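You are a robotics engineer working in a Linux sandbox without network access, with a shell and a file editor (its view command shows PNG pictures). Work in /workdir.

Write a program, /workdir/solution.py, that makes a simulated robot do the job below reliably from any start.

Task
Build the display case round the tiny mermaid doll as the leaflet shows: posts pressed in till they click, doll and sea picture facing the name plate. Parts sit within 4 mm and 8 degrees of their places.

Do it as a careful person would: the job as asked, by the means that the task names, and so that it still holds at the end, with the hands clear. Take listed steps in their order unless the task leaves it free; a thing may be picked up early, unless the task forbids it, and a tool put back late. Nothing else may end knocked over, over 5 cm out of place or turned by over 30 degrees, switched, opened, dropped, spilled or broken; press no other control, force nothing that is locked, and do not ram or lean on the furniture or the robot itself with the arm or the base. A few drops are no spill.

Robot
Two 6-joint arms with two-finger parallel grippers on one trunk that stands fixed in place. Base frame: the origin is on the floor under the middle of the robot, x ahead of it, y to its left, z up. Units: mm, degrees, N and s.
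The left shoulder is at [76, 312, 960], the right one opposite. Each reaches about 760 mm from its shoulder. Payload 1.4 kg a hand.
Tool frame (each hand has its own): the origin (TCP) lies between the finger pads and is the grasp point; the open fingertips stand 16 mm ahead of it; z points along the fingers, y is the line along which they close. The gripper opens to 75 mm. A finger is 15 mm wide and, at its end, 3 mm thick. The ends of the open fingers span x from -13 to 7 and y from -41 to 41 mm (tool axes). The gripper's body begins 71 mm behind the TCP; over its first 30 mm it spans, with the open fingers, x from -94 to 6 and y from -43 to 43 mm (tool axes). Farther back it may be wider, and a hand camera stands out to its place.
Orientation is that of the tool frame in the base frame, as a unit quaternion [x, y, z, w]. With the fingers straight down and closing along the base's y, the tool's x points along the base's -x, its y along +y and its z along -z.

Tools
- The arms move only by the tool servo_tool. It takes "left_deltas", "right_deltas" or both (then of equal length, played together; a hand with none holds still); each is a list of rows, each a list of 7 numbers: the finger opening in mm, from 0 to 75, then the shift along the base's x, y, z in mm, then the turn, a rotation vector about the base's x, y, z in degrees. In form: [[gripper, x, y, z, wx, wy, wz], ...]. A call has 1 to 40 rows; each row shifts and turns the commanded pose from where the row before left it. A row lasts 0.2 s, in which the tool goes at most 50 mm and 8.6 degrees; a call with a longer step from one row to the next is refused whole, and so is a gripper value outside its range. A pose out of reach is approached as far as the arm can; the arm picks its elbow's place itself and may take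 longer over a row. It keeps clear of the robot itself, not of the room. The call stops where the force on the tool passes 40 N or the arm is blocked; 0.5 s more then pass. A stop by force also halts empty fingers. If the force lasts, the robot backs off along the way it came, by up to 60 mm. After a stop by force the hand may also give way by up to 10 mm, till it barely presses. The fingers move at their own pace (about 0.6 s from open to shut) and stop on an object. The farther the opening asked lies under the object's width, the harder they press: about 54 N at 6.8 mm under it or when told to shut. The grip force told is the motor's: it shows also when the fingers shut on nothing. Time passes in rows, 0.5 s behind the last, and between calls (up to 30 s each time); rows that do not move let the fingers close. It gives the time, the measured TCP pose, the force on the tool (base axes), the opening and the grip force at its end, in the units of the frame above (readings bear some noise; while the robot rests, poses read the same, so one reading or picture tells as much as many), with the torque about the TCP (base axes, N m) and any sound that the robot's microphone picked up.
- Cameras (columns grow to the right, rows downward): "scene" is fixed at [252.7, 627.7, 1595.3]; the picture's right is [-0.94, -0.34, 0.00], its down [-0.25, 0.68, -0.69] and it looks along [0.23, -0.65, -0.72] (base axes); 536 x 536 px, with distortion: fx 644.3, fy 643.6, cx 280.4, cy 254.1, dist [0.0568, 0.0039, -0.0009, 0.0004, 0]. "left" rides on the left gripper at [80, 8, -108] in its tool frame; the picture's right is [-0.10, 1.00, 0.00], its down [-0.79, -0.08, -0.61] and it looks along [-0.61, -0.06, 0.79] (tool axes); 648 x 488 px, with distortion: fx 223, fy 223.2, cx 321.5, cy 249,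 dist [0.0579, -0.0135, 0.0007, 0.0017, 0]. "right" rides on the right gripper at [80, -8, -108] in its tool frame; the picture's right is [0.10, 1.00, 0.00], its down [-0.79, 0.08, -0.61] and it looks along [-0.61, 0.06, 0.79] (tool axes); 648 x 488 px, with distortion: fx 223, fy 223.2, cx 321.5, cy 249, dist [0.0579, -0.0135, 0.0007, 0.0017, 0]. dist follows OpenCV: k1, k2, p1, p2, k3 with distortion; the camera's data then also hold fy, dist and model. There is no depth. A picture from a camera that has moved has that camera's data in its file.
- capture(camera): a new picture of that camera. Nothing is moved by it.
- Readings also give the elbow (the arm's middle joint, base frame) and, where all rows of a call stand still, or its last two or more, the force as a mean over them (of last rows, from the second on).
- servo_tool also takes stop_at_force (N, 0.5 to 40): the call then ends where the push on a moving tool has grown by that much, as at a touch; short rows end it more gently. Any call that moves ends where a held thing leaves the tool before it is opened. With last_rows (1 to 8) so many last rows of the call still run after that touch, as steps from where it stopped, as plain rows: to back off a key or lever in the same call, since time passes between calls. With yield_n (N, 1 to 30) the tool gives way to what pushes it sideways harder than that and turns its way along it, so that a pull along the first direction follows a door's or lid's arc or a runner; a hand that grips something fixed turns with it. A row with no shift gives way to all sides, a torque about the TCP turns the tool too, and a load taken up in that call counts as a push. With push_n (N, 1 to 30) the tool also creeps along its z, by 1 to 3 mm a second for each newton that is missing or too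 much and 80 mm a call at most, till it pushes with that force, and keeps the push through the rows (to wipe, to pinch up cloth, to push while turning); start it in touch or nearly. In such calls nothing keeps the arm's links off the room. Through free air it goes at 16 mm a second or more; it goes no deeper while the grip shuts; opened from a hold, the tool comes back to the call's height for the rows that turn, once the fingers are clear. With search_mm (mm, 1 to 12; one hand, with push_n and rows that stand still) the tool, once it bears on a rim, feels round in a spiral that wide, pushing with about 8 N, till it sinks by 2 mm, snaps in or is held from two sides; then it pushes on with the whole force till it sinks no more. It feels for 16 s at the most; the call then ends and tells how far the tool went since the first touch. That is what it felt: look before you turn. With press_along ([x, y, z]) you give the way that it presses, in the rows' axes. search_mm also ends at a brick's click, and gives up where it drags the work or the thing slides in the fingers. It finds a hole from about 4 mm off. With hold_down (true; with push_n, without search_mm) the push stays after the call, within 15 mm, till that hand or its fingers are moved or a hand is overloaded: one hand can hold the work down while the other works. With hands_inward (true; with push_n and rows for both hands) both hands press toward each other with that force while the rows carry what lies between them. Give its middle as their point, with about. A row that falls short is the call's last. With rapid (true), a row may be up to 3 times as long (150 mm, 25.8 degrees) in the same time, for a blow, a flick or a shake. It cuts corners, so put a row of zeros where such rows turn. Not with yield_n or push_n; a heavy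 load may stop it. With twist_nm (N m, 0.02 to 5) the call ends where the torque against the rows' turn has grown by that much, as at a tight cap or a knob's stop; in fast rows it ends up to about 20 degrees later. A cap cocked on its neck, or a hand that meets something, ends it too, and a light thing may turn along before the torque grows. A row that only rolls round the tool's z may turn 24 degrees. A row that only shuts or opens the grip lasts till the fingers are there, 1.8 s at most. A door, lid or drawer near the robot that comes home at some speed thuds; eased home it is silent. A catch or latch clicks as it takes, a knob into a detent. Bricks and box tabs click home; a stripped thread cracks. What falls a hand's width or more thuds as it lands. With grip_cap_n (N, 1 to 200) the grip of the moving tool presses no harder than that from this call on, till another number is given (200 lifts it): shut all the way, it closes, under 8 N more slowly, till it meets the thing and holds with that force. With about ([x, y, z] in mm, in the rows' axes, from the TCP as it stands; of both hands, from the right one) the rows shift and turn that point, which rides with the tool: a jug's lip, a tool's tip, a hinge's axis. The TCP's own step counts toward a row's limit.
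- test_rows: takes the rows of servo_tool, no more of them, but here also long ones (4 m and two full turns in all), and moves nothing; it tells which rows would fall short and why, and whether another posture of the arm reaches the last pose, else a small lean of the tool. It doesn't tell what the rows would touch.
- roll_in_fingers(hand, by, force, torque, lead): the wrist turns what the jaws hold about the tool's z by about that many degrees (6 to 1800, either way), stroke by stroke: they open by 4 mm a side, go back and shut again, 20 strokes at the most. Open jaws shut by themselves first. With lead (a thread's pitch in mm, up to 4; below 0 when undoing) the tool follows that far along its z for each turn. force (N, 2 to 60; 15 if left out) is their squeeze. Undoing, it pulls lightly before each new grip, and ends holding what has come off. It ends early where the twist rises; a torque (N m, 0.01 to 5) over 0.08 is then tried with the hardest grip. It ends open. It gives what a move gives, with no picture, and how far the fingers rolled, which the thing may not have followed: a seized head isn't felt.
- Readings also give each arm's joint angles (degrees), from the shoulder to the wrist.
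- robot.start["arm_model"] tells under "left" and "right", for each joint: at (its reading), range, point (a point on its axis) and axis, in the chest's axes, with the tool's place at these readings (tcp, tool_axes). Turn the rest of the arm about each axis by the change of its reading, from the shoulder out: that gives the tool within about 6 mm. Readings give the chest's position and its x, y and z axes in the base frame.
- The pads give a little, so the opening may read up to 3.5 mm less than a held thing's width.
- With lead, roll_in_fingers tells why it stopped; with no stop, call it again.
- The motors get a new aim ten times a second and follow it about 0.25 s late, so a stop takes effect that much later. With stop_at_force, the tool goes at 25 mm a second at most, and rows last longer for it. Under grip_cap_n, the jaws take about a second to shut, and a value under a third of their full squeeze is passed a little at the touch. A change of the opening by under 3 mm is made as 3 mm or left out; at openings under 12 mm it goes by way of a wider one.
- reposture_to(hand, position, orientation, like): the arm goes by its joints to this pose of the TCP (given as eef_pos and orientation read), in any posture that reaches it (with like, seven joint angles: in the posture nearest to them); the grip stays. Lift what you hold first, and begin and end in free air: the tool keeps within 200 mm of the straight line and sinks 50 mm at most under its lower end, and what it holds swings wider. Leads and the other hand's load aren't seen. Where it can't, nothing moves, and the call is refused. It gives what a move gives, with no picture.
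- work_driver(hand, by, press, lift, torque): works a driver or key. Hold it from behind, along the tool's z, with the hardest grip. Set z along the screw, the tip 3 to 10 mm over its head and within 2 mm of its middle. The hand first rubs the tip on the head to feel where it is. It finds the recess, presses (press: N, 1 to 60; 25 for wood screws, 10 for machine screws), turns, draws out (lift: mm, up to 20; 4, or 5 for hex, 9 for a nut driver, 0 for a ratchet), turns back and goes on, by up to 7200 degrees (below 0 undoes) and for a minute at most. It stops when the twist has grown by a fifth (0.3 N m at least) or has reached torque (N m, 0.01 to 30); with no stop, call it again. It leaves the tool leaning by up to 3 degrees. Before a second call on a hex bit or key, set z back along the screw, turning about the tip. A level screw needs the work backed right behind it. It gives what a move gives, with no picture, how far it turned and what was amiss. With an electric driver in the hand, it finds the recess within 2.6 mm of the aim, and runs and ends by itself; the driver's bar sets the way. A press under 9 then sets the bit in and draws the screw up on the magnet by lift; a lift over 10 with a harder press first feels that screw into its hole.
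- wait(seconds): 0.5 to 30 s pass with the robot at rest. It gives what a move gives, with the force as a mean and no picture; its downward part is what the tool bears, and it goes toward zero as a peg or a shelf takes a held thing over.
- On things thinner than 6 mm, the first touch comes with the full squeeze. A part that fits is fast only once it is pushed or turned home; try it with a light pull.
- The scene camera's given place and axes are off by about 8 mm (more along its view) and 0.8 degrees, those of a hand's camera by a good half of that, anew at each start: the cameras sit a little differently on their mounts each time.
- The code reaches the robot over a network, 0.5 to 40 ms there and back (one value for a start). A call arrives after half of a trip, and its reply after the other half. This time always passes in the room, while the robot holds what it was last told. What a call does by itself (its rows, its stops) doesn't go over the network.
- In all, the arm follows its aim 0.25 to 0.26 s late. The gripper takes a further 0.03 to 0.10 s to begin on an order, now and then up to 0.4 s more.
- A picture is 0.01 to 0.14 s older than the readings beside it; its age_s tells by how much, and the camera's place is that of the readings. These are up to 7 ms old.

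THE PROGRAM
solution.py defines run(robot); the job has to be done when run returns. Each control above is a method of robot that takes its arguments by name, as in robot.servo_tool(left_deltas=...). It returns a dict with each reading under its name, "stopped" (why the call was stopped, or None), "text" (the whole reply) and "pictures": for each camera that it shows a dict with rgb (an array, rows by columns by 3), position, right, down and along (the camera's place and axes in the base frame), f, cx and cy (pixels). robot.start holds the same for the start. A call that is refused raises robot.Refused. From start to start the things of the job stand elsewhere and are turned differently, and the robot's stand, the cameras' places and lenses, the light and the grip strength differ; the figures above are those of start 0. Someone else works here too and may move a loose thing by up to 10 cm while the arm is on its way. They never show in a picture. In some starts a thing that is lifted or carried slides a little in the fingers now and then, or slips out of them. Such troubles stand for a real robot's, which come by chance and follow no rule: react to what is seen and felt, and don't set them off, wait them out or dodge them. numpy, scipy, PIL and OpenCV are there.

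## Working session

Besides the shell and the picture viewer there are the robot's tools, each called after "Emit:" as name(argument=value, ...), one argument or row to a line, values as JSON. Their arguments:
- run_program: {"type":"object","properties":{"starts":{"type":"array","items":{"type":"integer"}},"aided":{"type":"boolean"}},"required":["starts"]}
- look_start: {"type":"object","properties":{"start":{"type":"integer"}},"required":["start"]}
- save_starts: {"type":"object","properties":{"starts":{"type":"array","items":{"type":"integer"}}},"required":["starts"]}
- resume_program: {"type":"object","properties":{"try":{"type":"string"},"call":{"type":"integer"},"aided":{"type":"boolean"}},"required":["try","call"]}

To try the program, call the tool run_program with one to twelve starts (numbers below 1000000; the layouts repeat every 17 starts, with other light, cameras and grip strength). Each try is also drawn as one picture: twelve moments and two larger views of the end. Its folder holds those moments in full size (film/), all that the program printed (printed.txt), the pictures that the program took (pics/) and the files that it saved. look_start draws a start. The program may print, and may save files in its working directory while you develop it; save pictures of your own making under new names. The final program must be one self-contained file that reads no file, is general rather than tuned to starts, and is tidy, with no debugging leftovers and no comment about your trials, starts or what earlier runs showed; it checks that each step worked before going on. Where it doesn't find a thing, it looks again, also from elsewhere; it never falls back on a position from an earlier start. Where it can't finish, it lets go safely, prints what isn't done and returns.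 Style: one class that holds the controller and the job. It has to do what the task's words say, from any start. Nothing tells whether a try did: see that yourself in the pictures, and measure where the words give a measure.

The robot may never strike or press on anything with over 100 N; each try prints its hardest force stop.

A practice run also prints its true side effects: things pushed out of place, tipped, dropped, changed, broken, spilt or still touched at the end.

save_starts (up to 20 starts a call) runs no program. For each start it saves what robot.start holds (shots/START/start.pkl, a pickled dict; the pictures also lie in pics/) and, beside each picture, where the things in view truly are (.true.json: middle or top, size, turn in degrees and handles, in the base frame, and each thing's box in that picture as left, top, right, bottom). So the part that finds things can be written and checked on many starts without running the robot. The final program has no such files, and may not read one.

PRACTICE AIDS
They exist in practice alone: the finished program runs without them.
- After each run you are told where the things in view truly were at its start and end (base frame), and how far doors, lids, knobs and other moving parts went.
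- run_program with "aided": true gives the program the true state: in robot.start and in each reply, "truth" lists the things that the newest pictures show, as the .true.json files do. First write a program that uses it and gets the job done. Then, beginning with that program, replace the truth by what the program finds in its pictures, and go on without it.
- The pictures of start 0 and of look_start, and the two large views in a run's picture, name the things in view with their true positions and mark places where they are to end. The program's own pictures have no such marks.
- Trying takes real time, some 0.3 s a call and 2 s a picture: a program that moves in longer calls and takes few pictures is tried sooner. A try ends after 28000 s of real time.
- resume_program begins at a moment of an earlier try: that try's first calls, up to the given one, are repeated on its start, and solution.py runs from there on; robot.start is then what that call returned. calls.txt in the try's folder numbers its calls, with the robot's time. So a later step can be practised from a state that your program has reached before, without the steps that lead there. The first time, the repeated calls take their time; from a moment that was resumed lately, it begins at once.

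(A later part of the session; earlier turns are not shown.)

```bash
cd /workdir && cat src/a_head.py
```

```text
"""Builds the display case round the mermaid doll, in the leaflet's order.

The hand cameras track the edges of the known parts. One Kalman filter holds where the parts are
(on the table, in their holders or in a hand) and how each arm and camera differs from its readings.
Lengths are in mm, angles in degrees and poses are 4 x 4 matrices.
"""
import re
from itertools import product
from types import SimpleNamespace as Record

import cv2
import numpy as np
from scipy.ndimage import gaussian_filter1d
from scipy.spatial.distance import cdist
from scipy.spatial.transform import Rotation

UP = np.array([0.0, 0.0, 1.0])
TABLE = 730.0

# The arm's six moving joints: limits, half the width of their friction band, and the band's middle.
JOINT_LOW = np.array([-148.0, -88, 14, -88, 2, -118])
JOINT_HIGH = np.array([173.0, 118, 175, 88, 178, 118])
FRICTION = np.array([0.3, 1.3, 0.85, 0.85, 0.72, 0.55])
DROOP = np.array([0.0, 0.1, 0.1, 0.1, 0.0, 0.0])
BACKLASH = np.array([0.15, 0.04, 0.0, 0.0, 0.0, 0.04])
STIFFNESS = np.array([1.4, 1.4, 1.4, 0.175, 0.175, 0.175])  # N m for a degree
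LEVER = np.array([8.0, 6.0, 5.0, 4.0, 4.0, 2.5])  # about how far the hand goes for a degree
UPPER_ARM, FOREARM, WRIST, HAND = 264.0, np.array([-60.0, 0, 245]), 73.95, np.array([44.0, 0, 166.35])

# Boxes round the robot's own trunk: the beam, the shoulders on it and the mast.
TRUNK = np.array([[(-110, -400, 0), (160, 400, 860)], [(-110, -400, 860), (120, 400, 990)], [(-75, -35, 990), (0, 35, 1700)]])

# Layout of an arm's errors in the filter, with their usual sizes.
OFFSET, MOUNT, SAG, RISE, PLAY = slice(0, 6), slice(6, 12), slice(12, 15), 15, slice(16, 22)
PLAY_SPREAD = np.array([0.1, 0.06, 0.08, 0.08, 0.11, 0.06])
ARM_SPREAD = np.r_[[1.2] * 6, 4, 4, 5, [0.4] * 3, 0.04, 0.15, 0.3, 4, PLAY_SPREAD]
USUAL_SAG = np.array([0.04, 0.3, 0.85])

# A finger's outline as its hand's camera sees it (tool axes; y is counted from the pad).
FINGER = np.array([[6.9, 21.2, -45.4], [6.6, 7.5, -12.0], [6.4, 2.7, 15.65],
                   [5.2, 0.4, 16.4], [-6.3, -0.3, 13.7], [-47.2, 2.1, -31.9]])

# The kit. A thing's origin is in the middle of its underside and its front looks along its -y.
PLINTH_TOP, HOLE_PITCH, RECESS_DEPTH = 22.0, 50.0, 6.0
POST_LENGTH, TENON, LID_RIM = 126.0, 11.0, 6.0
PANE_WIDTH, PANE_HEIGHT = 91.0, 113.0
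CASE_TOP = PLINTH_TOP + POST_LENGTH - TENON

# The doll above its foot, as ellipsoids: colour, middle, radii and rotation vector.
DOLL = [
    ("skin", 0, 0.6, 84.2, 9.5, 9.9, 12.9, 0, 0, 0),
    ("hair", 0, 3.4, 86.6, 11.4, 10.6, 11.3, 0, 0, 0),
    ("hair", 0, 7.1, 72.6, 11.1, 5.6, 15.8, 0, 0, 0),
    ("pink", 0, 0.1, 58.7, 8.3, 8.5, 15.9, 0, 0, 0),
    ("skin", 11.8, -1, 62, 2.8, 2.8, 7.9, -13, -26, 3),
    ("skin", 9.4, -7, 53.8, 8.3, 2.8, 2.8, 1, -19, 41),
    ("teal", 0, -0.2, 45.5, 10.5, 10.3, 12.5, 0, 0, 0),
    ("teal", 0, -1.7, 38.5, 10.3, 10.2, 17.9, 2, 0, 0),
    ("purple", 6.9, -2, 18.4, 8.1, 4.9, 3.9, -83, 21, 19),
]

# Colours as log brightness, red over blue and green over both, each less the table's: usual values and spreads.
COLOURS = {
    "walnut": ((-1.1, 0.2, -0.05), (0.45, 0.28, 0.07)),
    "bright": ((0.0, -0.1, 0.0), (0.5, 0.8, 0.3)),
    "beech": ((-0.25, -0.02, 0.05), (0.2, 0.2, 0.03)),
    "gold": ((-0.7, 0.55, 0.19), (0.55, 0.28, 0.09)),
    "velvet": ((-1.0, -0.95, -0.17), (0.35, 0.25, 0.09)),
    "blue": ((-0.6, -1.0, 0.04), (0.4, 0.42, 0.13)),
    "not blue": ((0.0, 0.0, 0.0), (2.0, 0.45, 0.3)),
    "sea": ((-0.55, -1.2, 0.1), (0.4, 0.35, 0.08)),
    "plain": ((-0.7, -0.66, -0.09), (0.45, 0.2, 0.06)),
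    "teal": ((-0.65, -1.0, 0.21), (0.45, 0.42, 0.14)),
    "pink": ((-0.4, -0.02, -0.2), (0.45, 0.16, 0.07)),
    "hair": ((0.0, -0.39, -0.09), (0.5, 0.12, 0.05)),
    "skin": ((-0.2, -0.02, -0.045), (0.45, 0.14, 0.04)),
    "purple": ((-0.65, -0.4, -0.38), (0.45, 0.28, 0.17)),
}


# ---------------------------------------------------------------- geometry

def frame(turn=np.eye(3), place=(0, 0, 0)):
    pose = np.eye(4)
    pose[:3, :3], pose[:3, 3] = turn, place
    return pose


def shift(x=0.0, y=0.0, z=0.0):
    return frame(place=(x, y, z))


def spin(x=0.0, y=0.0, z=0.0):
    return frame(cv2.Rodrigues(np.radians([x, y, z]))[0])


def hinge(axis, angles):
    """Turns about one axis, for an array of angles."""
    poses = np.zeros(np.shape(angles) + (4, 4))
    i, j = (axis + 1) % 3, (axis + 2) % 3
    poses[..., axis, axis] = poses[..., 3, 3] = 1
    poses[..., i, i] = poses[..., j, j] = np.cos(np.radians(angles))
    poses[..., j, i] = np.sin(np.radians(angles))
    poses[..., i, j] = -poses[..., j, i]
    return poses


def twist(step):
    """The pose that is shifted by step[:3] and turned by the rotation vector step[3:]."""
    return frame(cv2.Rodrigues(np.radians(step[3:6]))[0], step[:3])


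def untwist(pose):
    return np.r_[pose[:3, 3], Rotation.from_matrix(pose[:3, :3]).as_rotvec(degrees=True)]


def inv(pose):
    return frame(pose[:3, :3].T, -pose[:3, :3].T @ pose[:3, 3])


def adjoint(pose):
    """Maps a small twist of a frame in its own axes to the same motion in the axes that its pose is given in."""
    turn = pose[:3, :3]
    return np.block([[turn, np.radians(np.cross(pose[:3, 3], turn.T).T)], [0 * turn, turn]])


def carry(pose, points):
    return np.asarray(points, float) @ pose[:3, :3].T + pose[:3, 3]


def carry_by_each(poses, points):
    return points @ poses[:, :3, :3].transpose(0, 2, 1) + poses[:, None, :3, 3]


def gap(start, end):
    """Shift and turn from one pose to another, in the axes that both are given in."""
    return untwist(frame(end[:3, :3] @ start[:3, :3].T, end[:3, 3] - start[:3, 3]))


def stepped(pose, step):
    """The pose after a shift and a turn about its own origin, in the axes that it is given in."""
    return frame(twist(step)[:3, :3] @ pose[:3, :3], pose[:3, 3] + step[:3])


def heading(pose):
    return np.degrees(np.arctan2(pose[1, 0], pose[0, 0]))


def wrap(angle, period=360):
    return (angle + period / 2) % period - period / 2


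def norm(vectors):
    return np.linalg.norm(vectors, axis=-1)


def grid(*axes):
    return np.stack(np.meshgrid(*axes, indexing="ij"), -1).reshape(-1, len(axes))


def span(reach, step):
    return np.arange(-int(reach / step), int(reach / step) + 1) * float(step)


def hand_pose(place, azimuth, lean):
    """Fingers leaning from straight down toward the azimuth, closing level, the camera trailing."""
    return shift(*place) @ spin(z=azimuth) @ spin(y=180 - lean)


# ---------------------------------------------------------------- kinematics (side: left -1, right 1)

def chain(side, joints):
    """The tool's pose and the places of shoulder, elbow and the two wrist joints (for one posture or many)."""
    angles = np.transpose(joints)
    pose = shift(60, -300 * side, 960) @ hinge(2, side * angles[0]) @ shift(20)
    places = [pose[..., :3, 3]]
    for angle, link in zip(angles[1:4], ((0, 0, UPPER_ARM), FOREARM, (0, 0, WRIST))):
        pose = pose @ hinge(1, angle) @ shift(*link)
        places.append(pose[..., :3, 3])
    return pose @ hinge(0, side * (angles[4] - 90)) @ hinge(2, side * angles[5]) @ shift(*HAND), np.array(places)


def solve(side, pose):
    """Joint angles for a tool pose; beyond reach the elbow's angle goes on falling below its limit."""
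    wrist = carry(pose, -HAND) - [60, -300 * side, 960]
    azimuth = np.degrees(np.arctan2(wrist[1], wrist[0]))
    local = spin(z=-azimuth) @ pose
    pitch = np.arctan2(local[0, 2], local[2, 2])
    pitch += 2 * np.pi * (pitch < -np.pi / 2)
    yaw = np.degrees(np.arcsin(np.clip(-local[1, 2], -1, 1)))
    roll = heading(spin(x=-yaw) @ spin(y=-np.degrees(pitch)) @ local)
    out, rise = np.hypot(*wrist[:2]) - 20 - WRIST * np.sin(pitch), wrist[2] - WRIST * np.cos(pitch)
    forearm = norm(FOREARM)
    cosine = (out ** 2 + rise ** 2 - UPPER_ARM ** 2 - forearm ** 2) / (2 * UPPER_ARM * forearm)
    bend = np.arccos(max(cosine, -1)) if cosine <= 1 else -np.sqrt(2 * (cosine - 1))
    shoulder = np.arctan2(out, rise) - np.arctan2(forearm * np.sin(bend), UPPER_ARM + forearm * np.cos(bend))
    elbow = bend + np.arctan2(-FOREARM[0], FOREARM[2])
    return np.array([side * azimuth, *np.degrees([shoulder, elbow, pitch - shoulder - elbow]),
                     side * yaw + 90, side * roll])


def joint_room(joints):
    """Degrees to the nearest joint limit; the stretched elbow counts as nearer than it is."""
    return np.minimum((joints - JOINT_LOW) * [1, 1, 0.5, 1, 1, 1], JOINT_HIGH - joints).min(-1)


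def between(start, end, pace):
    """Postures on a straight line in joint space, about so many mm apart, the start left out."""
    count = int(norm((end - start) * LEVER) / pace) + 1
    return np.linspace(start, end, count + 1)[1:]


def bending(side, joints):
    """How the links' weight loads the joints (N m), in one column for each kind of joint."""
    pose, (shoulder, elbow, pitch, wrist) = chain(side, joints)
    level = spin(z=side * joints[0])[:3, 1]
    masses = [(0.9, (shoulder + elbow) / 2), (1.0, (elbow + pitch) / 2), (0.4, (pitch + wrist) / 2),
              (1.0, wrist + pose[:3, :3] @ [10, 0, 60])]
    axes = [level, level, level, side * np.cross(level, wrist - pitch) / WRIST]
    loads = np.zeros((6, 3))
    for j, (place, axis, kind) in enumerate(zip((shoulder, elbow, pitch, wrist), axes, (0, 0, 1, 2))):
        moment = sum(mass * (middle - place) for mass, middle in masses[j:])
        loads[j + 1, kind] = -9.81e-3 * np.cross(moment, UP) @ axis
    return loads


def jacobian(side, joints, spot=np.eye(4)):
    """Shift and turn of a frame on the tool for a degree of each joint."""
    pose = chain(side, joints)[0] @ spot
    return np.array([gap(pose, moved @ spot) for moved in chain(side, joints + 0.01 * np.eye(6))[0]]).T / 0.01


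def yielding(ways, force):
    """How far the soft joints give under a force that pulls straight down at the frame which the Jacobian is for."""
    return -force * np.degrees(ways[2]) / 1000 / STIFFNESS


# ---------------------------------------------------------------- shapes

def edge(start, end, face_a, face_b, spacing=4.0, dark=(0, 0, 0)):
    """Points on an edge. Each row: place, direction, the normals of its two faces, the way to its darker side."""
    start, end = np.asarray(start, float), np.asarray(end, float)
    length = norm(end - start)
    along = (end - start) / length
    inset = min(1.5, length / 4)
    places = start + np.linspace(inset, length - inset, max(2, int(length / spacing)))[:, None] * along
    return np.c_[places, np.tile(np.r_[along, face_a, face_b, dark], (len(places), 1))]


def sides(half_x, half_y):
    """For each side of a rectangle: its normal, its direction and its two ends."""
    half = np.array([half_x, half_y, 0])
    for out, along in (((1, 0, 0), (0, 1, 0)), ((0, 1, 0), (-1, 0, 0)), ((-1, 0, 0), (0, -1, 0)), ((0, -1, 0), (1, 0, 0))):
        out, along = np.array(out, float), np.array(along, float)
        yield out, along, (out - along) * half, (out + along) * half


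def box_edges(half_x, half_y, low, high, top=True, bottom=True, spacing=4.0):
    edges = []
    for out, along, a, b in sides(half_x, half_y):
        edges.append(edge(b + low * UP, b + high * UP, out, along, spacing))
        if top:
            edges.append(edge(a + high * UP, b + high * UP, out, UP, spacing))
        if bottom:
            edges.append(edge(a + low * UP, b + low * UP, out, out, spacing))
    return edges


def ring(radius, height, upright=False):
    """A round edge that shows from above or, if it is the foot of an upright wall, from outside."""
    angle = np.arange(28) * 2 * np.pi / 28
    out = np.c_[np.cos(angle), np.sin(angle), 0 * angle]
    face = out if upright else 0 * out + UP
    return np.c_[radius * out + height * UP, np.cross(UP, out), face, face, 0 * out]


def box_balls(low, high):
    """Balls (place and radius) that about fill a box."""
    radius = (high - low).min() / 2
    counts = np.ceil((high - low - 2 * radius) / max(1.5 * radius, 9)).astype(int) + 1
    places = grid(*[np.linspace(a + radius, b - radius, count) for a, b, count in zip(low, high, counts)])
    return np.c_[places, np.full(len(places), radius)]


def shape(edges, *boxes, clear=False, lumps=None):
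    """Edges to track, and boxes (half x, half y, low, high) that take up room and, unless clear, hide things."""
    boxes = [(np.array([-x, -y, low], float), np.array([x, y, high], float)) for x, y, low, high in boxes]
    return Record(edges=np.vstack(edges), clear=clear, lumps=lumps, boxes=boxes,
                  balls=np.vstack([box_balls(*box) for box in boxes] or [[]]))


def hand_balls(opening):
    """Balls in the tool frame that about fill fingers, body, wrist and camera."""
    balls = [(x, y, -92, 22) for x in (-72, -44, -16) for y in (-24, 0, 24)]
    balls += [(x, y, -77, 6) for x in (-88, 0) for y in range(-36, 37, 12)]
    balls += [(-44, 0, z, 42) for z in (-120, -166)] + [(x, 0, -124, 11) for x in (15, 30, 45, 60)] + [(82, 0, -119, 24)]
    for z in (14.5, 9, 2, -6, -15, -26, -39, -55):
        radius = np.interp(z, (-70, -45, -12, 16), (14, 10.6, 3.8, 1.5))
        back = np.interp(z, (-70, -32, 16), (-88, -48, -8))
        for x in np.linspace(7 - radius, back + radius, int((7 - back) / max(2 * radius, 5)) + 1):
            balls += [(x, way * (opening / 2 + radius), z, radius) for way in (-1, 1)]
    return np.array(balls)


def box_distance(points, low, high):
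    outside = np.maximum(low - points, points - high)
    return norm(np.maximum(outside, 0)) + np.minimum(outside.max(-1), 0)


def plinth_shape():
    edges = box_edges(67.9, 67.9, 0, PLINTH_TOP) + [ring(17.75, PLINTH_TOP)]
    for _, _, _, corner in sides(HOLE_PITCH, HOLE_PITCH):
        middle = corner + PLINTH_TOP * UP
        edges += [edge(middle + a, middle + b, UP, UP, 2.5, -out) for out, _, a, b in sides(5.3, 5.3)]
    return shape(edges, (68, 68, 0, PLINTH_TOP))


def post_shape():
    edges = box_edges(9, 9, TENON, POST_LENGTH - 4, top=False, bottom=False, spacing=5)
    for out, along, a, b in sides(9, 9):
        for way in (along, -along):
            lip = 9 * out + 1.95 * way
            edges.append(edge(lip + TENON * UP, lip + (POST_LENGTH - 6) * UP, out, out, 6, -way))
            edges.append(edge(lip + TENON * UP, 9 * (out + way) + TENON * UP, out, out, 2))
    for out, along, a, b in sides(4.8, 4.8):
        edges += [edge(b + UP, b + TENON * UP, out, along, 2.5), edge(a + 0.2 * UP, b + 0.2 * UP, out, out, 2)]
    return shape(edges, (4.8, 4.8, 0.2, TENON), (9, 9, TENON, POST_LENGTH))


def pane_shape(clear):
    """A clear pane shows only as an outline that is tinted on its inner side."""
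    edges = box_edges(PANE_WIDTH / 2 - 0.1, 1.5, 0, PANE_HEIGHT - 0.1, bottom=not clear, spacing=2.5 if clear else 4)
    if clear:
        edges = np.vstack(edges + [edge(a, b, out, -UP, 2.5) for out, _, a, b in sides(PANE_WIDTH / 2 - 0.1, 1.5)])
        edges[:, 12:15] = -edges[:, 6:9] - edges[:, 9:12]
    return shape(edges, (PANE_WIDTH / 2, 1.5, 0, PANE_HEIGHT), clear=clear)
< truncated lines 337-396 >
...kdrop", "rack", shift(0, 67.5, 4.8))]


def probes(colour, points, normals=(0, 0, 0)):
    """Points that show a colour, if they have a normal only toward that side."""
    points = np.asarray(points, float).reshape(-1, 3)
    return Record(colour=colour, points=points, normals=np.broadcast_to(normals, points.shape).astype(float))


def border(half_x, half_y, height):
    return np.vstack([np.linspace(a, b, 4, endpoint=False) for _, _, a, b in sides(half_x, half_y)]) + height * UP


def doll_probes():
    lumps, ways = SHAPES["doll"].lumps, Rotation.random(40, random_state=1).apply(UP)
    groups = [probes("teal", (0, -1, 38))]
    for colour in ("teal", "pink", "hair", "skin", "purple"):
        own = lumps.colours == colour
        points = (lumps.middles[own, None] + 0.9 * ways @ lumps.axes[own].transpose(0, 2, 1)).reshape(-1, 3)
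        normals = (ways @ np.linalg.inv(lumps.axes[own])).reshape(-1, 3)
        depths = norm(np.einsum("kij,nkj->nki", np.linalg.inv(lumps.axes), points[:, None] - lumps.middles))
        bare = (depths.min(1) > 0.89) & (depths[:, ~own].min(1) > 1) & ((colour != "skin") | (points[:, 2] < 86))
        groups.append(probes(colour, points[bare], (normals / norm(normals)[:, None])[bare]))
    return groups


# What tells each kind by its colours; the first point is the one that a search starts from.
PROBES = {
    "plinth": [probes("velvet", grid((0, -9, 9), (0, -9, 9), (17,))), probes("walnut", np.r_[border(61, 61, 22), border(30, 30, 22)]),
               probes("bright", border(81, 81, 10))],
    "lid": [probes("gold", grid((0, -4, 4), (0,), (32,))), probes("walnut", np.r_[border(59, 59, 14), border(35, 35, 14)]),
            probes("bright", border(77, 77, 7))],
    "block": [probes("bright", border(38, 47, 9))],
    "rack": [probes("beech", np.r_[[(0, 0, 20)], border(47, 78, 20)])],
    "post": [probes("walnut", np.r_[[(0, 0, 68)], grid((-7, 7), (-7, 7), (18, 68, 121))])],
    "pane": [],
    "backdrop": [probes("blue", grid((0, -20, 20, -39, 39), (0,), (95, 80, 107))),
                 probes("not blue", np.r_[grid((-54, 54), (0,), (65, 85, 105)), grid((-30, 0, 30), (0,), (125,))])],
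    "doll": doll_probes(),
}

# What tells the front of a thing that otherwise looks the same after these turns.
FRONTS = {
    "plinth": ((0, 90, 180, 270), [probes("gold", grid(span(24, 6), (-68.5,), (9, 13)), (0, -1, 0))]),
    "backdrop": ((0, 180), [probes(colour, grid(span(30, 15), (1.5 * way,), (85, 100)), (0, way, 0))
                            for colour, way in (("sea", -1), ("plain", 1))]),
}


# Where the hands look from, one after the other, till all is found: side, place, azimuth and lean.
OUTLOOKS = [(1, (330, -170, 1040), 10, 18), (-1, (330, 380, 1040), -25, 18), (1, (330, 40, 1040), 15, 18),
            (-1, (330, 190, 1040), -10, 18), (1, (330, -330, 1060), 25, 22), (-1, (300, 520, 1060), -20, 22),
            (1, (430, -120, 1060), 0, 30), (-1, (430, 280, 1060), 0, 30), (1, (260, -100, 1000), 10, 35),
            (-1, (240, 300, 1000), 10, 35), (1, (460, -300, 1020), 75, 30), (-1, (440, 500, 1020), -75, 30)]


def handling(top, depths, azimuths, best_lean, offsets=(0,), **facts):
    """Grips on a part (pose, depth under its top, how much it is liked) and further facts about handling it."""
    return Record(grips=[(hand_pose((x, 0, top - depth), azimuth, lean), depth,
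                          -abs(lean - best_lean) / 8 - abs(abs(x) - offsets[0]) / 8 - abs(depth - depths[0]) / 12)
                         for depth, azimuth, lean, x in grid(depths, azimuths, np.arange(-50, 66, 5), offsets)], **facts)


# opening: of the fingers beside it; widths: read while it is held; entry: the height over its place at which it first
# touches; turns: those that leave it looking the same; play: the usual shifts and turns from its place as it sits;
# slack: the shift, rise, tilt and turn up to which it counts as seated. The rack is held by its first pane.
HANDLING = {
    "post": handling(POST_LENGTH, (18,), (0, 90, 180, 270), 25, opening=34, widths=(14, 21), weight=0.3, entry=TENON,
                     turns=(0, 90, 180, 270), play=(0.25, 0.25, 0.2, 0.4, 0.4, 1.2), slack=(3, 3, 4, 6)),
    "pane": handling(PANE_HEIGHT, (15, 8, 22, 30, 38, 45), (0, 180), 30, (0, 8, -8, 16, -16), opening=20, widths=(0.7, 5), weight=0.3,
                     entry=CASE_TOP - PLINTH_TOP, turns=(0, 180), play=(0.5, 0.25, 0.1, 0.5, 0.1, 0.2), slack=(3.2, 3, 3, 4)),
    "doll": handling(97, (12,), np.arange(0, 360, 15), 20, opening=44, widths=(9, 32), weight=0.3, entry=RECESS_DEPTH,
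                     turns=(0,), play=(0.5, 0.5, 0.3, 0.3, 0.3, 3), slack=(2.5, 2.5, 4, 5)),
    "lid": handling(39, (8,), np.arange(0, 360, 15), 25, opening=44, widths=(12, 28), weight=1.6, entry=LID_RIM,
                    turns=(0, 90, 180, 270), play=(1.5, 1.5, 0.3, 0.2, 0.2, 1), slack=(3.2, 1.8, 1.5, 4)),
    "rack": handling(PANE_HEIGHT, (68, 56, 44), (0, 180), 30, (32, -32, 0), opening=20, widths=(0.7, 5), entry=20, turns=(0,)),
}
HANDLING["backdrop"] = Record(**{**vars(HANDLING["pane"]), "turns": (0,)})

# The leaflet's steps: the kind of part, and its place on the plinth.
STEPS = [
    ("left back post", "post", shift(-HOLE_PITCH, HOLE_PITCH, PLINTH_TOP - TENON)),
    ("right back post", "post", shift(HOLE_PITCH, HOLE_PITCH, PLINTH_TOP - TENON)),
    ("sea backdrop", "backdrop", shift(0, HOLE_PITCH, PLINTH_TOP)),
    ("doll", "doll", shift(0, 0, PLINTH_TOP - RECESS_DEPTH)),
    ("left front post", "post", shift(-HOLE_PITCH, -HOLE_PITCH, PLINTH_TOP - TENON)),
    ("right front post", "post", shift(HOLE_PITCH, -HOLE_PITCH, PLINTH_TOP - TENON)),
    ("left pane", "pane", shift(-HOLE_PITCH, 0, PLINTH_TOP) @ spin(z=90)),
    ("right pane", "pane", shift(HOLE_PITCH, 0, PLINTH_TOP) @ spin(z=90)),
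    ("front pane", "pane", shift(0, -HOLE_PITCH, PLINTH_TOP)),
    ("lid", "lid", shift(0, 0, CASE_TOP - LID_RIM)),
]


# ---------------------------------------------------------------- pictures

def picture(data):
    """A camera's picture with its lens, its reported pose and a copy in which dark and light edges weigh alike."""
    u, _, v = np.linalg.svd(np.array([data["right"], data["down"], data["along"]]).T)
    rgb = np.asarray(data["rgb"])
    return Record(rgb=rgb, told=frame(u @ v, data["position"]), size=np.array(rgb.shape[1::-1]),
                  focal=np.array([data["f"], data.get("fy", data["f"])]), middle=np.array([data["cx"], data["cy"]]),
                  dist=np.array(data.get("dist", np.zeros(5)), float), masked=np.zeros(rgb.shape[:2], np.uint8), maps={},
                  claimed=np.zeros(rgb.shape[:2], np.uint8),
                  soft=cv2.GaussianBlur(16 * np.sqrt(rgb.astype(np.float32) + 4), (0, 0), 0.5))


def project(pic, points):
    """Pixels of points that are given in the camera's axes."""
    depth = np.maximum(points[..., 2], 1e-3)
    x, y = np.clip(points[..., 0] / depth, -1.9, 1.9), np.clip(points[..., 1] / depth, -1.5, 1.5)
    k1, k2, p1, p2, k3 = pic.dist
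    r = x * x + y * y
    gain = 1 + r * (k1 + r * (k2 + r * k3))
    return np.stack([x * gain + 2 * p1 * x * y + p2 * (r + 2 * x * x),
                     y * gain + p1 * (r + 2 * y * y) + 2 * p2 * x * y], -1) * pic.focal + pic.middle


def in_view(pic, points):
    """Which points (camera axes) fall in the picture and not on the robot's own hand."""
    pixels = project(pic, points)
    inside = (points[..., 2] > 20) & (pixels > 3).all(-1) & (pixels < pic.size - 4).all(-1)
    cell = np.clip(pixels.round().astype(int), 0, pic.size - 1)
    return inside & (pic.masked[cell[..., 1], cell[..., 0]] == 0)


def blot(mask, pic, points):
    """Marks in a mask what the hull of points (camera axes) covers."""
    if (points[:, 2] > 5).any():
        cv2.fillConvexPoly(mask, cv2.convexHull(project(pic, points).round().astype(np.int32)), 1)


def sample(image, pixels):
    """The image's values between its pixels."""
    flat = pixels.reshape(-1, 2).astype(np.float32)
    grid = np.resize(flat, (len(flat) // 1000 + 1, 1000, 2))
    values = cv2.remap(image, grid[..., 0], grid[..., 1], cv2.INTER_CUBIC, borderMode=cv2.BORDER_REPLICATE)
    return values.reshape(-1, *image.shape[2:])[:len(flat)].reshape(pixels.shape[:-1] + image.shape[2:])


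def behind(eye, points, boxes, pad):
    """Which points lie behind one of the boxes as seen from the eye (all in the boxes' axes)."""
    rays = points - eye
    rays[np.abs(rays) < 1e-9] = 1e-9
    hidden = np.zeros(len(points), bool)
    for low, high in boxes:
        a, b = (low - pad - eye) / rays, (high + pad - eye) / rays
        enter, leave = np.minimum(a, b).max(1), np.maximum(a, b).min(1)
        hidden |= (enter < leave) & (enter < 1) & (leave > 0)
    return hidden


def edge_peaks(pic, pose, edges, reach, tinted=False):
    """Looks across edge points, so many pixels either way and in half pixels.

    Gives how they move across with a twist of the thing, and the places and strengths of the picture's edges.
    """
    pixels = project(pic, carry(pose, edges[:, :3]))
    along = project(pic, carry(pose, edges[:, :3] + edges[:, 3:6])) - pixels
    along /= norm(along)[:, None] + 1e-9
    across = along[:, ::-1] * [1, -1]
    dark = ((project(pic, carry(pose, edges[:, :3] + edges[:, 12:15])) - pixels) * across).sum(1).round(3)
    slope = ((project(pic, carry_by_each(pose @ NUDGES, edges[:, :3])) - pixels) * across).sum(2).T / 0.01
    steps = span(reach + 1, 0.5)
    line = pixels[:, None] + steps[:, None] * across[:, None]
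    profile = sum(sample(pic.soft, line + k * along[:, None]) for k in (-1, 0, 1)) / 3
    rise = profile[:, 2:] - profile[:, :-2]
    strength = norm(rise)
    if tinted:  # the pane draws the colour behind it toward a pale teal
        teal = profile[..., 1] - profile[..., 0]
        toward = (teal[:, 2:] - teal[:, :-2]) * np.sign(dark[:, None] * (22 - teal[:, 1:-1]))
        strength = np.clip(3.5 * toward, 0, 1.3 * strength)
    a, b, c = strength[:, :-2], strength[:, 1:-1], strength[:, 2:]
    peak = (b >= a) & (b > c) & (tinted | (rise.sum(2)[:, 1:-1] * dark[:, None] <= 0))
    return slope, steps[2:-2] + peak * 0.25 * (a - c) / np.minimum(a - 2 * b + c, -1e-6), peak * b


def trust(strengths):
    return np.clip((strengths - 3) / 8, 0, 1)


def best_alignment(ways, places, strengths, random):
    """The mix of ways (columns, of unit spread) that brings most points onto edges, sought from many starts."""
    rows, middle = np.arange(len(ways)), places.shape[1] // 2

    def read(table, mixes):
        return table[rows, np.clip((2 * mixes @ ways.T + middle + 0.5).astype(int), 0, 2 * middle)]

    def ranked(mixes, density):
        merit = read(np.minimum(density, 1), mixes).sum(1) - 2 * (mixes ** 2).sum(1)
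        return mixes[np.argsort(-merit)]

    mixes = random.normal(size=(1200, ways.shape[1])) * random.uniform(0.4, 1.6, (1200, 1))
    for blur, count in ((2, 40), (1.2, 24), (0.7, 12)):
        density, moment = (5 * blur * gaussian_filter1d(trust(strengths) * each, 2 * blur, mode="constant") for each in (1, places))
        mixes = np.r_[ranked(mixes, density - 0.4 * gaussian_filter1d(density, 10))[:count], 0 * mixes[:1]]
        for _ in range(3):
            weighted = ways.T * read(density / (density + 0.3), mixes)[:, None] / (2 * blur) ** 2
            pull = weighted @ read(moment / (density + 1e-6), mixes)[..., None]
            mixes = np.linalg.solve(weighted @ ways + np.eye(ways.shape[1]), pull)[..., 0]
    return ranked(mixes, density)[0]


def edge_score(pic, poses, edges):
    """For each of several poses (thing in camera axes), the mean contrast (0 to 1) across the edges that face the camera."""
    points = carry_by_each(poses, edges[:, :3])
    pixels = project(pic, points)
    along = project(pic, carry_by_each(poses, edges[:, :3] + edges[:, 3:6])) - pixels
    across = along[..., ::-1] * [1, -1] / (norm(along)[..., None] + 1e-9)
    contrast = norm(sample(pic.soft, pixels + 1.2 * across) - sample(pic.soft, pixels - 1.2 * across))
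    facing = np.maximum(turned_to(poses, points, edges[:, 6:9]), turned_to(poses, points, edges[:, 9:12])) >= 0
    return (np.minimum(contrast / 25, 1) * in_view(pic, points) * facing).sum(1) / (facing.sum(1) + 1)


def turned_to(poses, points, normals):
    """The cosine between normals (in the thing's axes) and the way from their points (in its axes) to the camera."""
    return -(normals @ poses[:, :3, :3].transpose(0, 2, 1) * points).sum(-1) / norm(points)


def likeness(pic, colour, points):
    """How much the picture looks like a colour (0 to 1) at points in the camera's axes."""
    if not pic.maps:
        logs = np.log(pic.rgb.astype(np.float32) + 6)
        tones = logs @ np.array([[1 / 3, 1, -0.5], [1 / 3, 0, 1], [1 / 3, -1, -0.5]], np.float32)
        bare = tones[pic.masked == 0]
        table = np.r_[bare[(bare[:, 1] > 0.33) & (bare[:, 0] > np.median(bare[:, 0]))], [(4.87, 0.46, 0.01)] * 3000]
        pic.maps["tones"] = cv2.GaussianBlur(tones, (0, 0), 0.6) - np.median(table, 0)
    if colour not in pic.maps:
        usual, spread = COLOURS[colour]
        pic.maps[colour] = 1 / (1 + (((pic.maps["tones"] - usual) / spread) ** 2).sum(2) ** 2 / 4)
    cell = np.clip(project(pic, points).round().astype(int), 0, pic.size - 1)
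    spoken_for = pic.claimed[cell[..., 1], cell[..., 0]] * (colour == "walnut")
    return pic.maps[colour][cell[..., 1], cell[..., 0]] * (1 - 0.65 * spoken_for)


def colour_score(pic, poses, groups):
    """For each of several poses (thing in camera axes), how well all groups of probes show their colours (0 to 1)."""
    score = np.ones(len(poses))
    for group in groups:
        points = carry_by_each(poses, group.points)
        weight = np.where(group.normals.any(1), np.clip(turned_to(poses, points, group.normals) - 0.2, 0, 1), 1)
        values = np.where(in_view(pic, points), likeness(pic, group.colour, points), 0.25)
        score *= ((weight * values).sum(1) + 0.15) / (weight.sum(1) + 0.3)
    return score ** (1 / len(groups))


def twists(steps):
    poses = np.tile(np.eye(4), (len(steps), 1, 1))
    poses[:, :3, :3], poses[:, :3, 3] = Rotation.from_rotvec(steps[:, 3:], degrees=True).as_matrix(), steps[:, :3]
    return poses


NUDGES = twists(0.01 * np.eye(6))


def hunt(score, poses, about, spread, random, rounds=(1, 0.7, 0.4, 0.2)):
    """Poses, the best scoring first. Round by round, the best are varied along and about a frame in the thing."""
    for shrink in rounds:
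        best = poses[np.argsort(-score(poses))[:40]]
        steps = random.normal(size=(len(best) * 20, 6)) * spread * shrink
        poses = np.r_[best, np.repeat(best, 20, 0) @ about @ twists(steps) @ inv(about)]
    return poses[np.argsort(-score(poses))]


def edges_in(pose, edges):
    """A thing's edges in the axes that its pose is given in."""
    return np.c_[carry(pose, edges[:, :3]), (edges[:, 3:].reshape(-1, 3) @ pose[:3, :3].T).reshape(-1, 12)]
```

```bash
cd /workdir && sed -n 335,398p src/a_head.py
```

```text
        edges[:, 12:15] = -edges[:, 6:9] - edges[:, 9:12]
    return shape(edges, (PANE_WIDTH / 2, 1.5, 0, PANE_HEIGHT), clear=clear)


def doll_shape():
    """A round foot and ellipsoids (lumps), of which those off the middle come in pairs."""
    rows = [(colour, np.multiply(row, (1, 1, 1, 1, 1, 1, 1, 1, 1) if way > 0 else (-1, 1, 1, 1, 1, 1, 1, -1, -1)))
            for colour, *row in DOLL for way in ((1, -1) if row[0] else (1,))]
    lumps = Record(colours=np.array([colour for colour, _ in rows]), middles=np.array([row[:3] for _, row in rows]),
                   axes=np.array([spin(*row[6:])[:3, :3] * row[3:6] for _, row in rows]))
    return shape([ring(17, 12.5), ring(17, 1.9, upright=True)], (15.5, 15.5, 0, 14), (15, 12, 14, 72), (11, 12, 72, 97), lumps=lumps)


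def lump_depths(lumps, eye, points):
    """Where the ray to each point enters each lump, as a share of the way to the point (infinite if it misses)."""
    back = np.linalg.inv(lumps.axes)
    start, rays = np.einsum("kij,kj->ki", back, eye - lumps.middles), np.einsum("kij,nj->nki", back, points - eye)
    a, b, c = (rays ** 2).sum(2), (rays * start).sum(2), (start ** 2).sum(1) - 1
    return np.where(b * b > a * c * (1 + 1e-6), (-b - np.sqrt(np.abs(b * b - a * c))) / a, np.inf)


def outline(lumps, eye, edges):
    """The edges that the lumps don't hide from the eye, and the lumps' own outlines against other colours."""
    rows = [edges[lump_depths(lumps, eye, edges[:, :3]).min(1) > 1]]
    for colour, middle, axes in zip(lumps.colours, lumps.middles, lumps.axes):
        toward = np.linalg.solve(axes, eye - middle)
        angle = np.linspace(0, 2 * np.pi, int(np.sort(norm(axes.T))[1:].sum()) + 4, endpoint=False)[:, None]
        _, first, second = np.linalg.svd(toward[None])[2]
        round_ = np.cos(angle) * first + np.sin(angle) * second
        places = middle + (toward / (toward @ toward) + np.sqrt(1 - 1 / (toward @ toward)) * round_) @ axes.T
        along = np.cross(toward, round_) @ axes.T
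        depths = lump_depths(lumps, eye, places)
        seen = (depths.min(1) > 1) & np.isinf(depths[:, lumps.colours == colour]).all(1)
        rows.append(np.c_[places, along / norm(along)[:, None], np.zeros((len(places), 9))][seen])
    return np.vstack(rows)


def finger_shape(opening):
    edges = []
    for way in (-1, 1):
        line = (FINGER + [0, opening / 2, 0]) * [1, way, 1]
        edges += [edge(a, b, (0.6, 0, -0.8), (0.6, 0, -0.8), 3) for a, b in zip(line, line[1:])]
    return shape(edges)


SHAPES = {
    "plinth": plinth_shape(),
    "block": shape(box_edges(35.8, 44.9, 0, 17.5), (36, 45, 0, 18)),
    "rack": shape(box_edges(53.1, 84.1, 0, 19.8), (53, 84, 0, 20)),
    "lid": shape(box_edges(65.85, 65.85, 0.5, 13.9), (66, 66, 0, 14), (11, 11, 14, 39)),
    "doll": doll_shape(),
    "post": post_shape(),
    "pane": pane_shape(True),
    "backdrop": pane_shape(False),
}


# The things that stand on the table, and the parts in the holders: name, kind, holder and pose.
KIT = ("plinth", "doll", "lid", "rack", "block")
HELD = [(f"post {k}", "post", "block", shift(x, y, 6.5)) for k, (x, y) in enumerate(grid((-22, 22), (-28, 28)))]
HELD += [(f"pane {k}", "pane", "rack", shift(0, y, 4.8)) for k, y in enumerate((-67.5, -22.5, 22.5))]
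HELD += [("backdrop", "backdrop", "rack", shift(0, 67.5, 4.8))]
```

```bash
cd /workdir && cat src/b_track.py
```

```text
class CaseBuilder:
    """The controller and the job."""

    def __init__(self, robot):
        self.robot = robot
        self.reading = robot.start
        self.cov = np.zeros((0, 0))
        self.clicked = False
        self.random = np.random.default_rng(1)
        self.arms = [self.new_arm("left", -1), self.new_arm("right", 1)]
        self.kit = {name: self.new_thing(name, name) for name in KIT}
        for name, kind, holder, pose in HELD:
            self.kit[name] = self.put(self.new_thing(name, kind), self.kit[holder], pose, HANDLING[kind].play)
        self.plinth = self.kit["plinth"]

    # ------------------------------------------------------------ what is known

    def new_slot(self, spread):
        """Makes room in the filter for quantities with the given uncertainties."""
        slot = np.arange(len(spread)) + len(self.cov)
        self.cov = np.pad(self.cov, (0, len(spread)))
        self.cov[slot, slot] = np.square(spread)
        return slot

    def new_arm(self, name, side):
        arm = Record(name=name, side=side, slot=self.new_slot(ARM_SPREAD), errors=np.zeros(len(ARM_SPREAD)),
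                     trail=np.zeros(6), opening=75.0, held=None, is_arm=True, missing=False, calibrated=False)
        arm.errors[SAG] = USUAL_SAG
        self.read_arm(arm)
        arm.aim = arm.home = arm.told
        arm.mount = inv(arm.told) @ picture(self.reading["pictures"][name]).told
        return arm

    def read_arm(self, arm):
        arm.joints = np.delete(self.reading[arm.name + "_joint angles"], 2)
        arm.loads = bending(arm.side, arm.joints)
        arm.told = frame(Rotation.from_quat(self.reading[arm.name + "_orientation"]).as_matrix(),
                         self.reading[arm.name + "_eef_pos"])
        arm.width = self.reading[arm.name + "_opening"]
        arm.force = np.array(self.reading[arm.name + "_force"])

    def other(self, arm):
        return self.arms[arm is self.arms[0]]

    def new_thing(self, name, kind):
        return Record(name=name, kind=kind, shape=SHAPES[kind], slot=self.new_slot(np.zeros(6)), parent=None, pose=np.eye(4),
                      is_arm=False, missing=True, built=False, home=None, tally=np.zeros((2, 2)), front_known=kind not in FRONTS)

    def put(self, thing, parent, pose, spread, about=np.eye(4)):
        """Notes that a thing is at a pose in its parent (None: the room), forgetting where it was before."""
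        thing.parent, thing.pose, thing.missing = parent, pose, False
        self.cov[thing.slot] = self.cov[:, thing.slot] = 0
        self.loosen(thing, spread, about)
        return thing

    def root(self, thing):
        """What stands on the table, or the arm, that carries a thing."""
        return thing if thing.is_arm or thing.parent is None else self.root(thing.parent)

    def contents(self, holder):
        return [thing for thing in self.kit.values() if thing.parent is holder]

    def known(self):
        return [thing for thing in self.kit.values() if not self.root(thing).missing]

    def doubt(self, item, spread, about=np.eye(4)):
        """The covariance of a thing's moving by so much along and round the axes of a frame in it, or of an arm's joints."""
        cov, ways = np.zeros_like(self.cov), adjoint(about)
        cov[np.ix_(item.slot[:6], item.slot[:6])] = ways @ np.diag(np.square(spread) + 1e-6) @ ways.T
        return cov

    def loosen(self, thing, spread, about=np.eye(4)):
        self.cov = self.cov + self.doubt(thing, spread, about)

    def mishap(self, thing):
        """The covariance of what may happen to a thing unnoticed: a push, a slide in the fingers or a tilt in its slot."""
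        if thing.parent is None:
            return self.doubt(thing, (5, 5, 0, 0, 0, 10 if thing.shape.lumps else 4))
        if thing.parent.is_arm:
            return self.doubt(thing, (3, 0.5, 4, 3, 6, 4) if thing.kind in KIT else (4, 0.2, 4, 0.3, 6, 0.5), inv(thing.pose))
        if thing.parent.kind == "rack":
            return self.doubt(thing, (0, 0, 0, 2.5, 0, 0), shift(z=7))
        return self.doubt(thing, (1.5, 1.5, 3, 2.5, 2, 3)) * (thing.parent is self.plinth and not thing.built)

    def posture(self, arm, errors=None):
        """The arm's true joint angles."""
        errors = arm.errors if errors is None else errors
        return arm.joints + arm.trail + errors[OFFSET] + arm.loads @ errors[SAG] + errors[PLAY]

    def where(self, item, change=None):
        """The true pose of a thing or of an arm's tool, optionally after a change of the filter's state."""
        if item is None:
            return np.eye(4)
        if item.is_arm:
            errors = item.errors if change is None else item.errors + change[item.slot]
            return shift(z=errors[RISE]) @ chain(item.side, self.posture(item, errors))[0]
        pose = self.where(item.parent, change) @ item.pose
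        return pose if change is None else pose @ twist(change[item.slot])

    def lens(self, arm, change=None):
        """The camera's true pose in the tool frame."""
        return arm.mount @ twist((arm.errors if change is None else arm.errors + change[arm.slot])[MOUNT])

    def camera(self, arm, change=None):
        return self.where(arm, change) @ self.lens(arm, change)

    def ways(self, item):
        """How a thing, or an arm's tool, moves in the room with each quantity of the filter."""
        if item is None:
            return np.zeros((6, len(self.cov)))
        if item.is_arm:
            ways, joints = self.ways(None), adjoint(shift(*self.where(item)[:3, 3])) @ jacobian(item.side, self.posture(item))
            ways[:, item.slot] = np.c_[joints, np.zeros((6, 6)), joints @ item.loads, np.eye(6)[2], joints]
            return ways
        ways = self.ways(item.parent)
        ways[:, item.slot] = adjoint(self.where(item))
        return ways

    def camera_ways(self, arm):
        ways = self.ways(arm)
        ways[:, arm.slot[MOUNT]] = adjoint(self.camera(arm))
        return ways

    def accept(self, change, cov):
        self.cov = (cov + cov.T) / 2
        for arm in self.arms:
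            arm.errors = arm.errors + change[arm.slot]
        for thing in self.kit.values():
            thing.pose = thing.pose @ twist(change[thing.slot])

    # ------------------------------------------------------------ tracking

    def snap(self, arm):
        """A picture from a hand's camera, with that hand masked."""
        pic = picture(self.robot.capture(camera=arm.name)["pictures"][arm.name])
        pic.arm, pic.joints, pic.loads = arm, arm.joints, arm.loads
        arm.view = Record(**{**vars(pic), "rgb": None, "soft": None, "maps": None})
        self.mask_hand(pic)
        return pic

    def mask_hand(self, pic):
        back = inv(self.lens(pic.arm))
        body = [(x, y, z) for x in (-94, 12) for y in (-62, 0, 62) for z in (-66, -110)]
        finger = np.r_[FINGER, [[7, 30, -70], [-90, 30, -70], [-90, 0, -70], [7, 0, -70]]]
        pic.masked[:] = 0
        for points in [body] + [(finger + [0, pic.arm.width / 2, 0]) * [1, way, 1] for way in (-1, 1)]:
            blot(pic.masked, pic, carry(back, points))
        pic.masked[int(project(pic, carry(back, (12, 0, -90)))[1]):] = 1
        pic.masked[:] = cv2.dilate(pic.masked, np.ones((7, 7), np.uint8))

    def hand_boxes(self, arm):
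        """Boxes in the tool frame that enclose fingers, body, wrist and camera."""
        boxes = [((-96, -48, -105), (10, 48, -68)), ((-90, -40, -290), (0, 40, -100)), ((0, -22, -135), (98, 22, -92))]
        for back, thick, low, high in ((-15, 6, 2, 17), (-33, 10, -16, 2), (-58, 19, -40, -16), (-88, 30, -70, -40)):
            near, far = arm.width / 2, arm.width / 2 + thick
            boxes += [((back, near, low), (8, far, high)), ((back, -far, low), (8, -near, high))]
        return [(np.array(low, float), np.array(high, float)) for low, high in boxes]

    def unhidden(self, pic, camera, points, poses, own=None, through_panes=True):
        """Which points of the room the camera has in view."""
        seen = in_view(pic, carry(inv(camera), points))
        screens = [(poses[t.name], t.shape.boxes, -0.4 if t is own else 0.2 if own and (t is own.parent or t.parent is own) else 1.0)
                   for t in self.known() if not ((t.shape.clear and through_panes) or (t is own and t.shape.lumps))]
        screens.append((poses["other hand"], self.hand_boxes(self.other(pic.arm)), 2.0))
        for pose, boxes, pad in screens + [(np.eye(4), TRUNK[:1], 3.0)]:
            back = inv(pose)
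            seen[seen] = ~behind(carry(back, camera[:3, 3]), carry(back, points[seen]), boxes, pad)
        return seen

    def poses(self, pic):
        return {**{thing.name: self.where(thing) for thing in self.known()}, "other hand": self.where(self.other(pic.arm))}

    def targets(self, pic, things):
        """For each of the things that shows in the picture: its edges in view and how its pose there follows the state."""
        camera, camera_ways, poses, targets = self.camera(pic.arm), self.camera_ways(pic.arm), self.poses(pic), []
        for thing in things:
            edges, back = thing.shape.edges, inv(poses[thing.name])
            eye = carry(back, camera[:3, 3])
            sight = eye - edges[:, :3]
            cosines = np.array([(sight * edges[:, k:k + 3]).sum(1) for k in (6, 9)]) / norm(sight)
            facing = cosines.prod(0) < 0 if thing.shape.clear else cosines.max(0) > 0.03
            edges = edges[facing & (norm(sight) < 650)]
            if thing.shape.lumps:
                edges = outline(thing.shape.lumps, eye, edges)
            edges = edges[self.unhidden(pic, camera, carry(poses[thing.name], edges[:, :3]), poses, thing)]
            if len(edges) >= 12:
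                targets.append(Record(thing=thing, edges=edges, tinted=thing.shape.clear, ways=adjoint(back) @ (self.ways(thing) - camera_ways),
                                      pose_of=lambda change, thing=thing: inv(self.camera(pic.arm, change)) @ self.where(thing, change)))
        return targets

    def scout(self, pic, targets, cov):
        """A first change of state that brings the targets' edges onto the picture's, from as far as the covariance allows."""
        unchanged = np.zeros(len(cov))
        values, vectors = np.linalg.eigh(cov)
        root = vectors * np.sqrt(np.maximum(values, 0))
        every = 1 + sum(len(target.edges) for target in targets) // 500
        look = lambda reach: [edge_peaks(pic, target.pose_of(unchanged), target.edges[::every], reach, target.tinted) for target in targets]
        ways = np.vstack([slope @ target.ways for target, (slope, _, _) in zip(targets, look(0))]) @ root
        spread = np.percentile(norm(ways), 90)
        if spread < 0.6:
            return unchanged
        values, vectors = np.linalg.eigh(ways.T @ ways / len(ways))
        vectors = vectors[:, values > 0.01]
        _, places, strengths = map(np.vstack, zip(*look(min(3 * spread + 3, 30))))
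        return root @ vectors @ best_alignment(ways @ vectors, places, strengths, self.random)

    def fit(self, pic, targets, prior, start=None):
        """Fits the state to the targets' edges. Gives its change, its covariance and the share of edge points in place."""
        change = self.scout(pic, targets, prior) if start is None else start
        owners = np.repeat(range(len(targets)), [len(target.edges) for target in targets])
        for reach in (2.5, 1.5):
            found = [edge_peaks(pic, target.pose_of(change), target.edges, reach, target.tinted) for target in targets]
            slopes, places, strengths = map(np.vstack, zip(*found))
            slopes = np.vstack([slopes[owners == k] @ target.ways for k, target in enumerate(targets)])
            best = np.arange(len(slopes)), (np.sqrt(strengths) * np.exp(-0.5 * (places / (0.8 * reach)) ** 2)).argmax(1)
            miss, weight = places[best] + slopes @ change, trust(strengths[best])
            for scale in np.array([1, 0.6, 0.4, 0.4]) * reach:
                weighted = slopes.T * (weight / (1 + ((miss - slopes @ change) / scale) ** 2) ** 2)
                cov = np.linalg.solve(np.eye(len(prior)) + prior @ (weighted @ slopes), prior)
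                change = cov @ (weighted @ miss)
        matched = (np.abs(miss - slopes @ change) < 0.8) * np.minimum(2 * weight, 1)
        return Record(change=change, cov=cov, prior=prior, share=matched.mean(),
                      shares=np.bincount(owners, matched) / np.bincount(owners))

    def fit_or_doubt(self, pic, targets, doubt):
        """Fits the state; where that goes badly, and clearly better with a further doubt, it gives the latter fit."""
        plain = self.fit(pic, targets, self.cov)
        if plain.share > 0.78 or not doubt.any():
            return plain
        loose = self.fit(pic, targets, self.cov + doubt)
        needed = plain.share + 0.05 + 10 / sum(len(target.edges) for target in targets)
        return loose if loose.share > max(needed, 0.55) else plain

    def calibrate_camera(self, pic):
        """Finds where the camera sits from the outline of its own fingers."""
        arm, edges = pic.arm, finger_shape(pic.arm.width).edges
        pic.masked[:] = 0
        steps = grid(span(13, 1), span(13, 1), span(16, 2))
        arm.errors[MOUNT][:3] = steps[edge_score(pic, twists(np.c_[-steps, 0 * steps]) @ inv(arm.mount), edges[::2]).argmax()]
        fingers = Record(edges=edges, tinted=False, pose_of=lambda change: inv(self.lens(arm, change)),
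                         ways=adjoint(inv(self.where(arm))) @ (self.ways(arm) - self.camera_ways(arm)))
        fit = self.fit(pic, [fingers], self.cov, np.zeros(len(self.cov)))
        if fit.share > 0.6:
            self.accept(fit.change, fit.cov)

    def track(self, pic, things=None):
        """Updates the state from a picture: from all that matches well together, then from each other thing by itself.

        Tallies in each thing the edge points that showed to this camera and those that matched.
        """
        things, side = things or self.known(), int(pic.arm.side > 0)
        for thing in things:
            thing.tally[side] = 0
        targets = self.targets(pic, things)
        if not targets:
            return
        doubts = [self.mishap(root) / 4 for root in self.known() if root.parent is None and root.name in [self.root(t.thing).name for t in targets]]
        fit = self.fit_or_doubt(pic, targets, self.doubt(pic.arm, [0.35] * 6) + sum(doubts))
        good = [target for target, share in zip(targets, fit.shares) if share > 0.7]
        rest = [target.thing for target, share in zip(targets, fit.shares) if share <= 0.7]
        for target, share in zip(targets, fit.shares):
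            target.thing.tally[side] = len(target.edges) * np.array([1, share])
        if good:
            fit = self.fit(pic, good, fit.prior, fit.change) if rest else fit
            self.accept(fit.change, fit.cov)
        for thing in rest:
            for target in self.targets(pic, [thing]):
                fit = self.fit_or_doubt(pic, [target], self.mishap(thing))
                thing.tally[side] = len(target.edges) * np.array([1, fit.share])
                if fit.share > 0.55:
                    self.accept(fit.change, fit.cov)

    def match(self, thing, unseen=0.0):
        """What share of a thing's edges, and of those of its contents, lay in their places in the better of the last pictures."""
        tally = sum(member.tally for member in [thing] + self.contents(thing))
        return max((matched / shown for shown, matched in tally if shown >= max(25, tally.max() / 4)), default=unseen)
```

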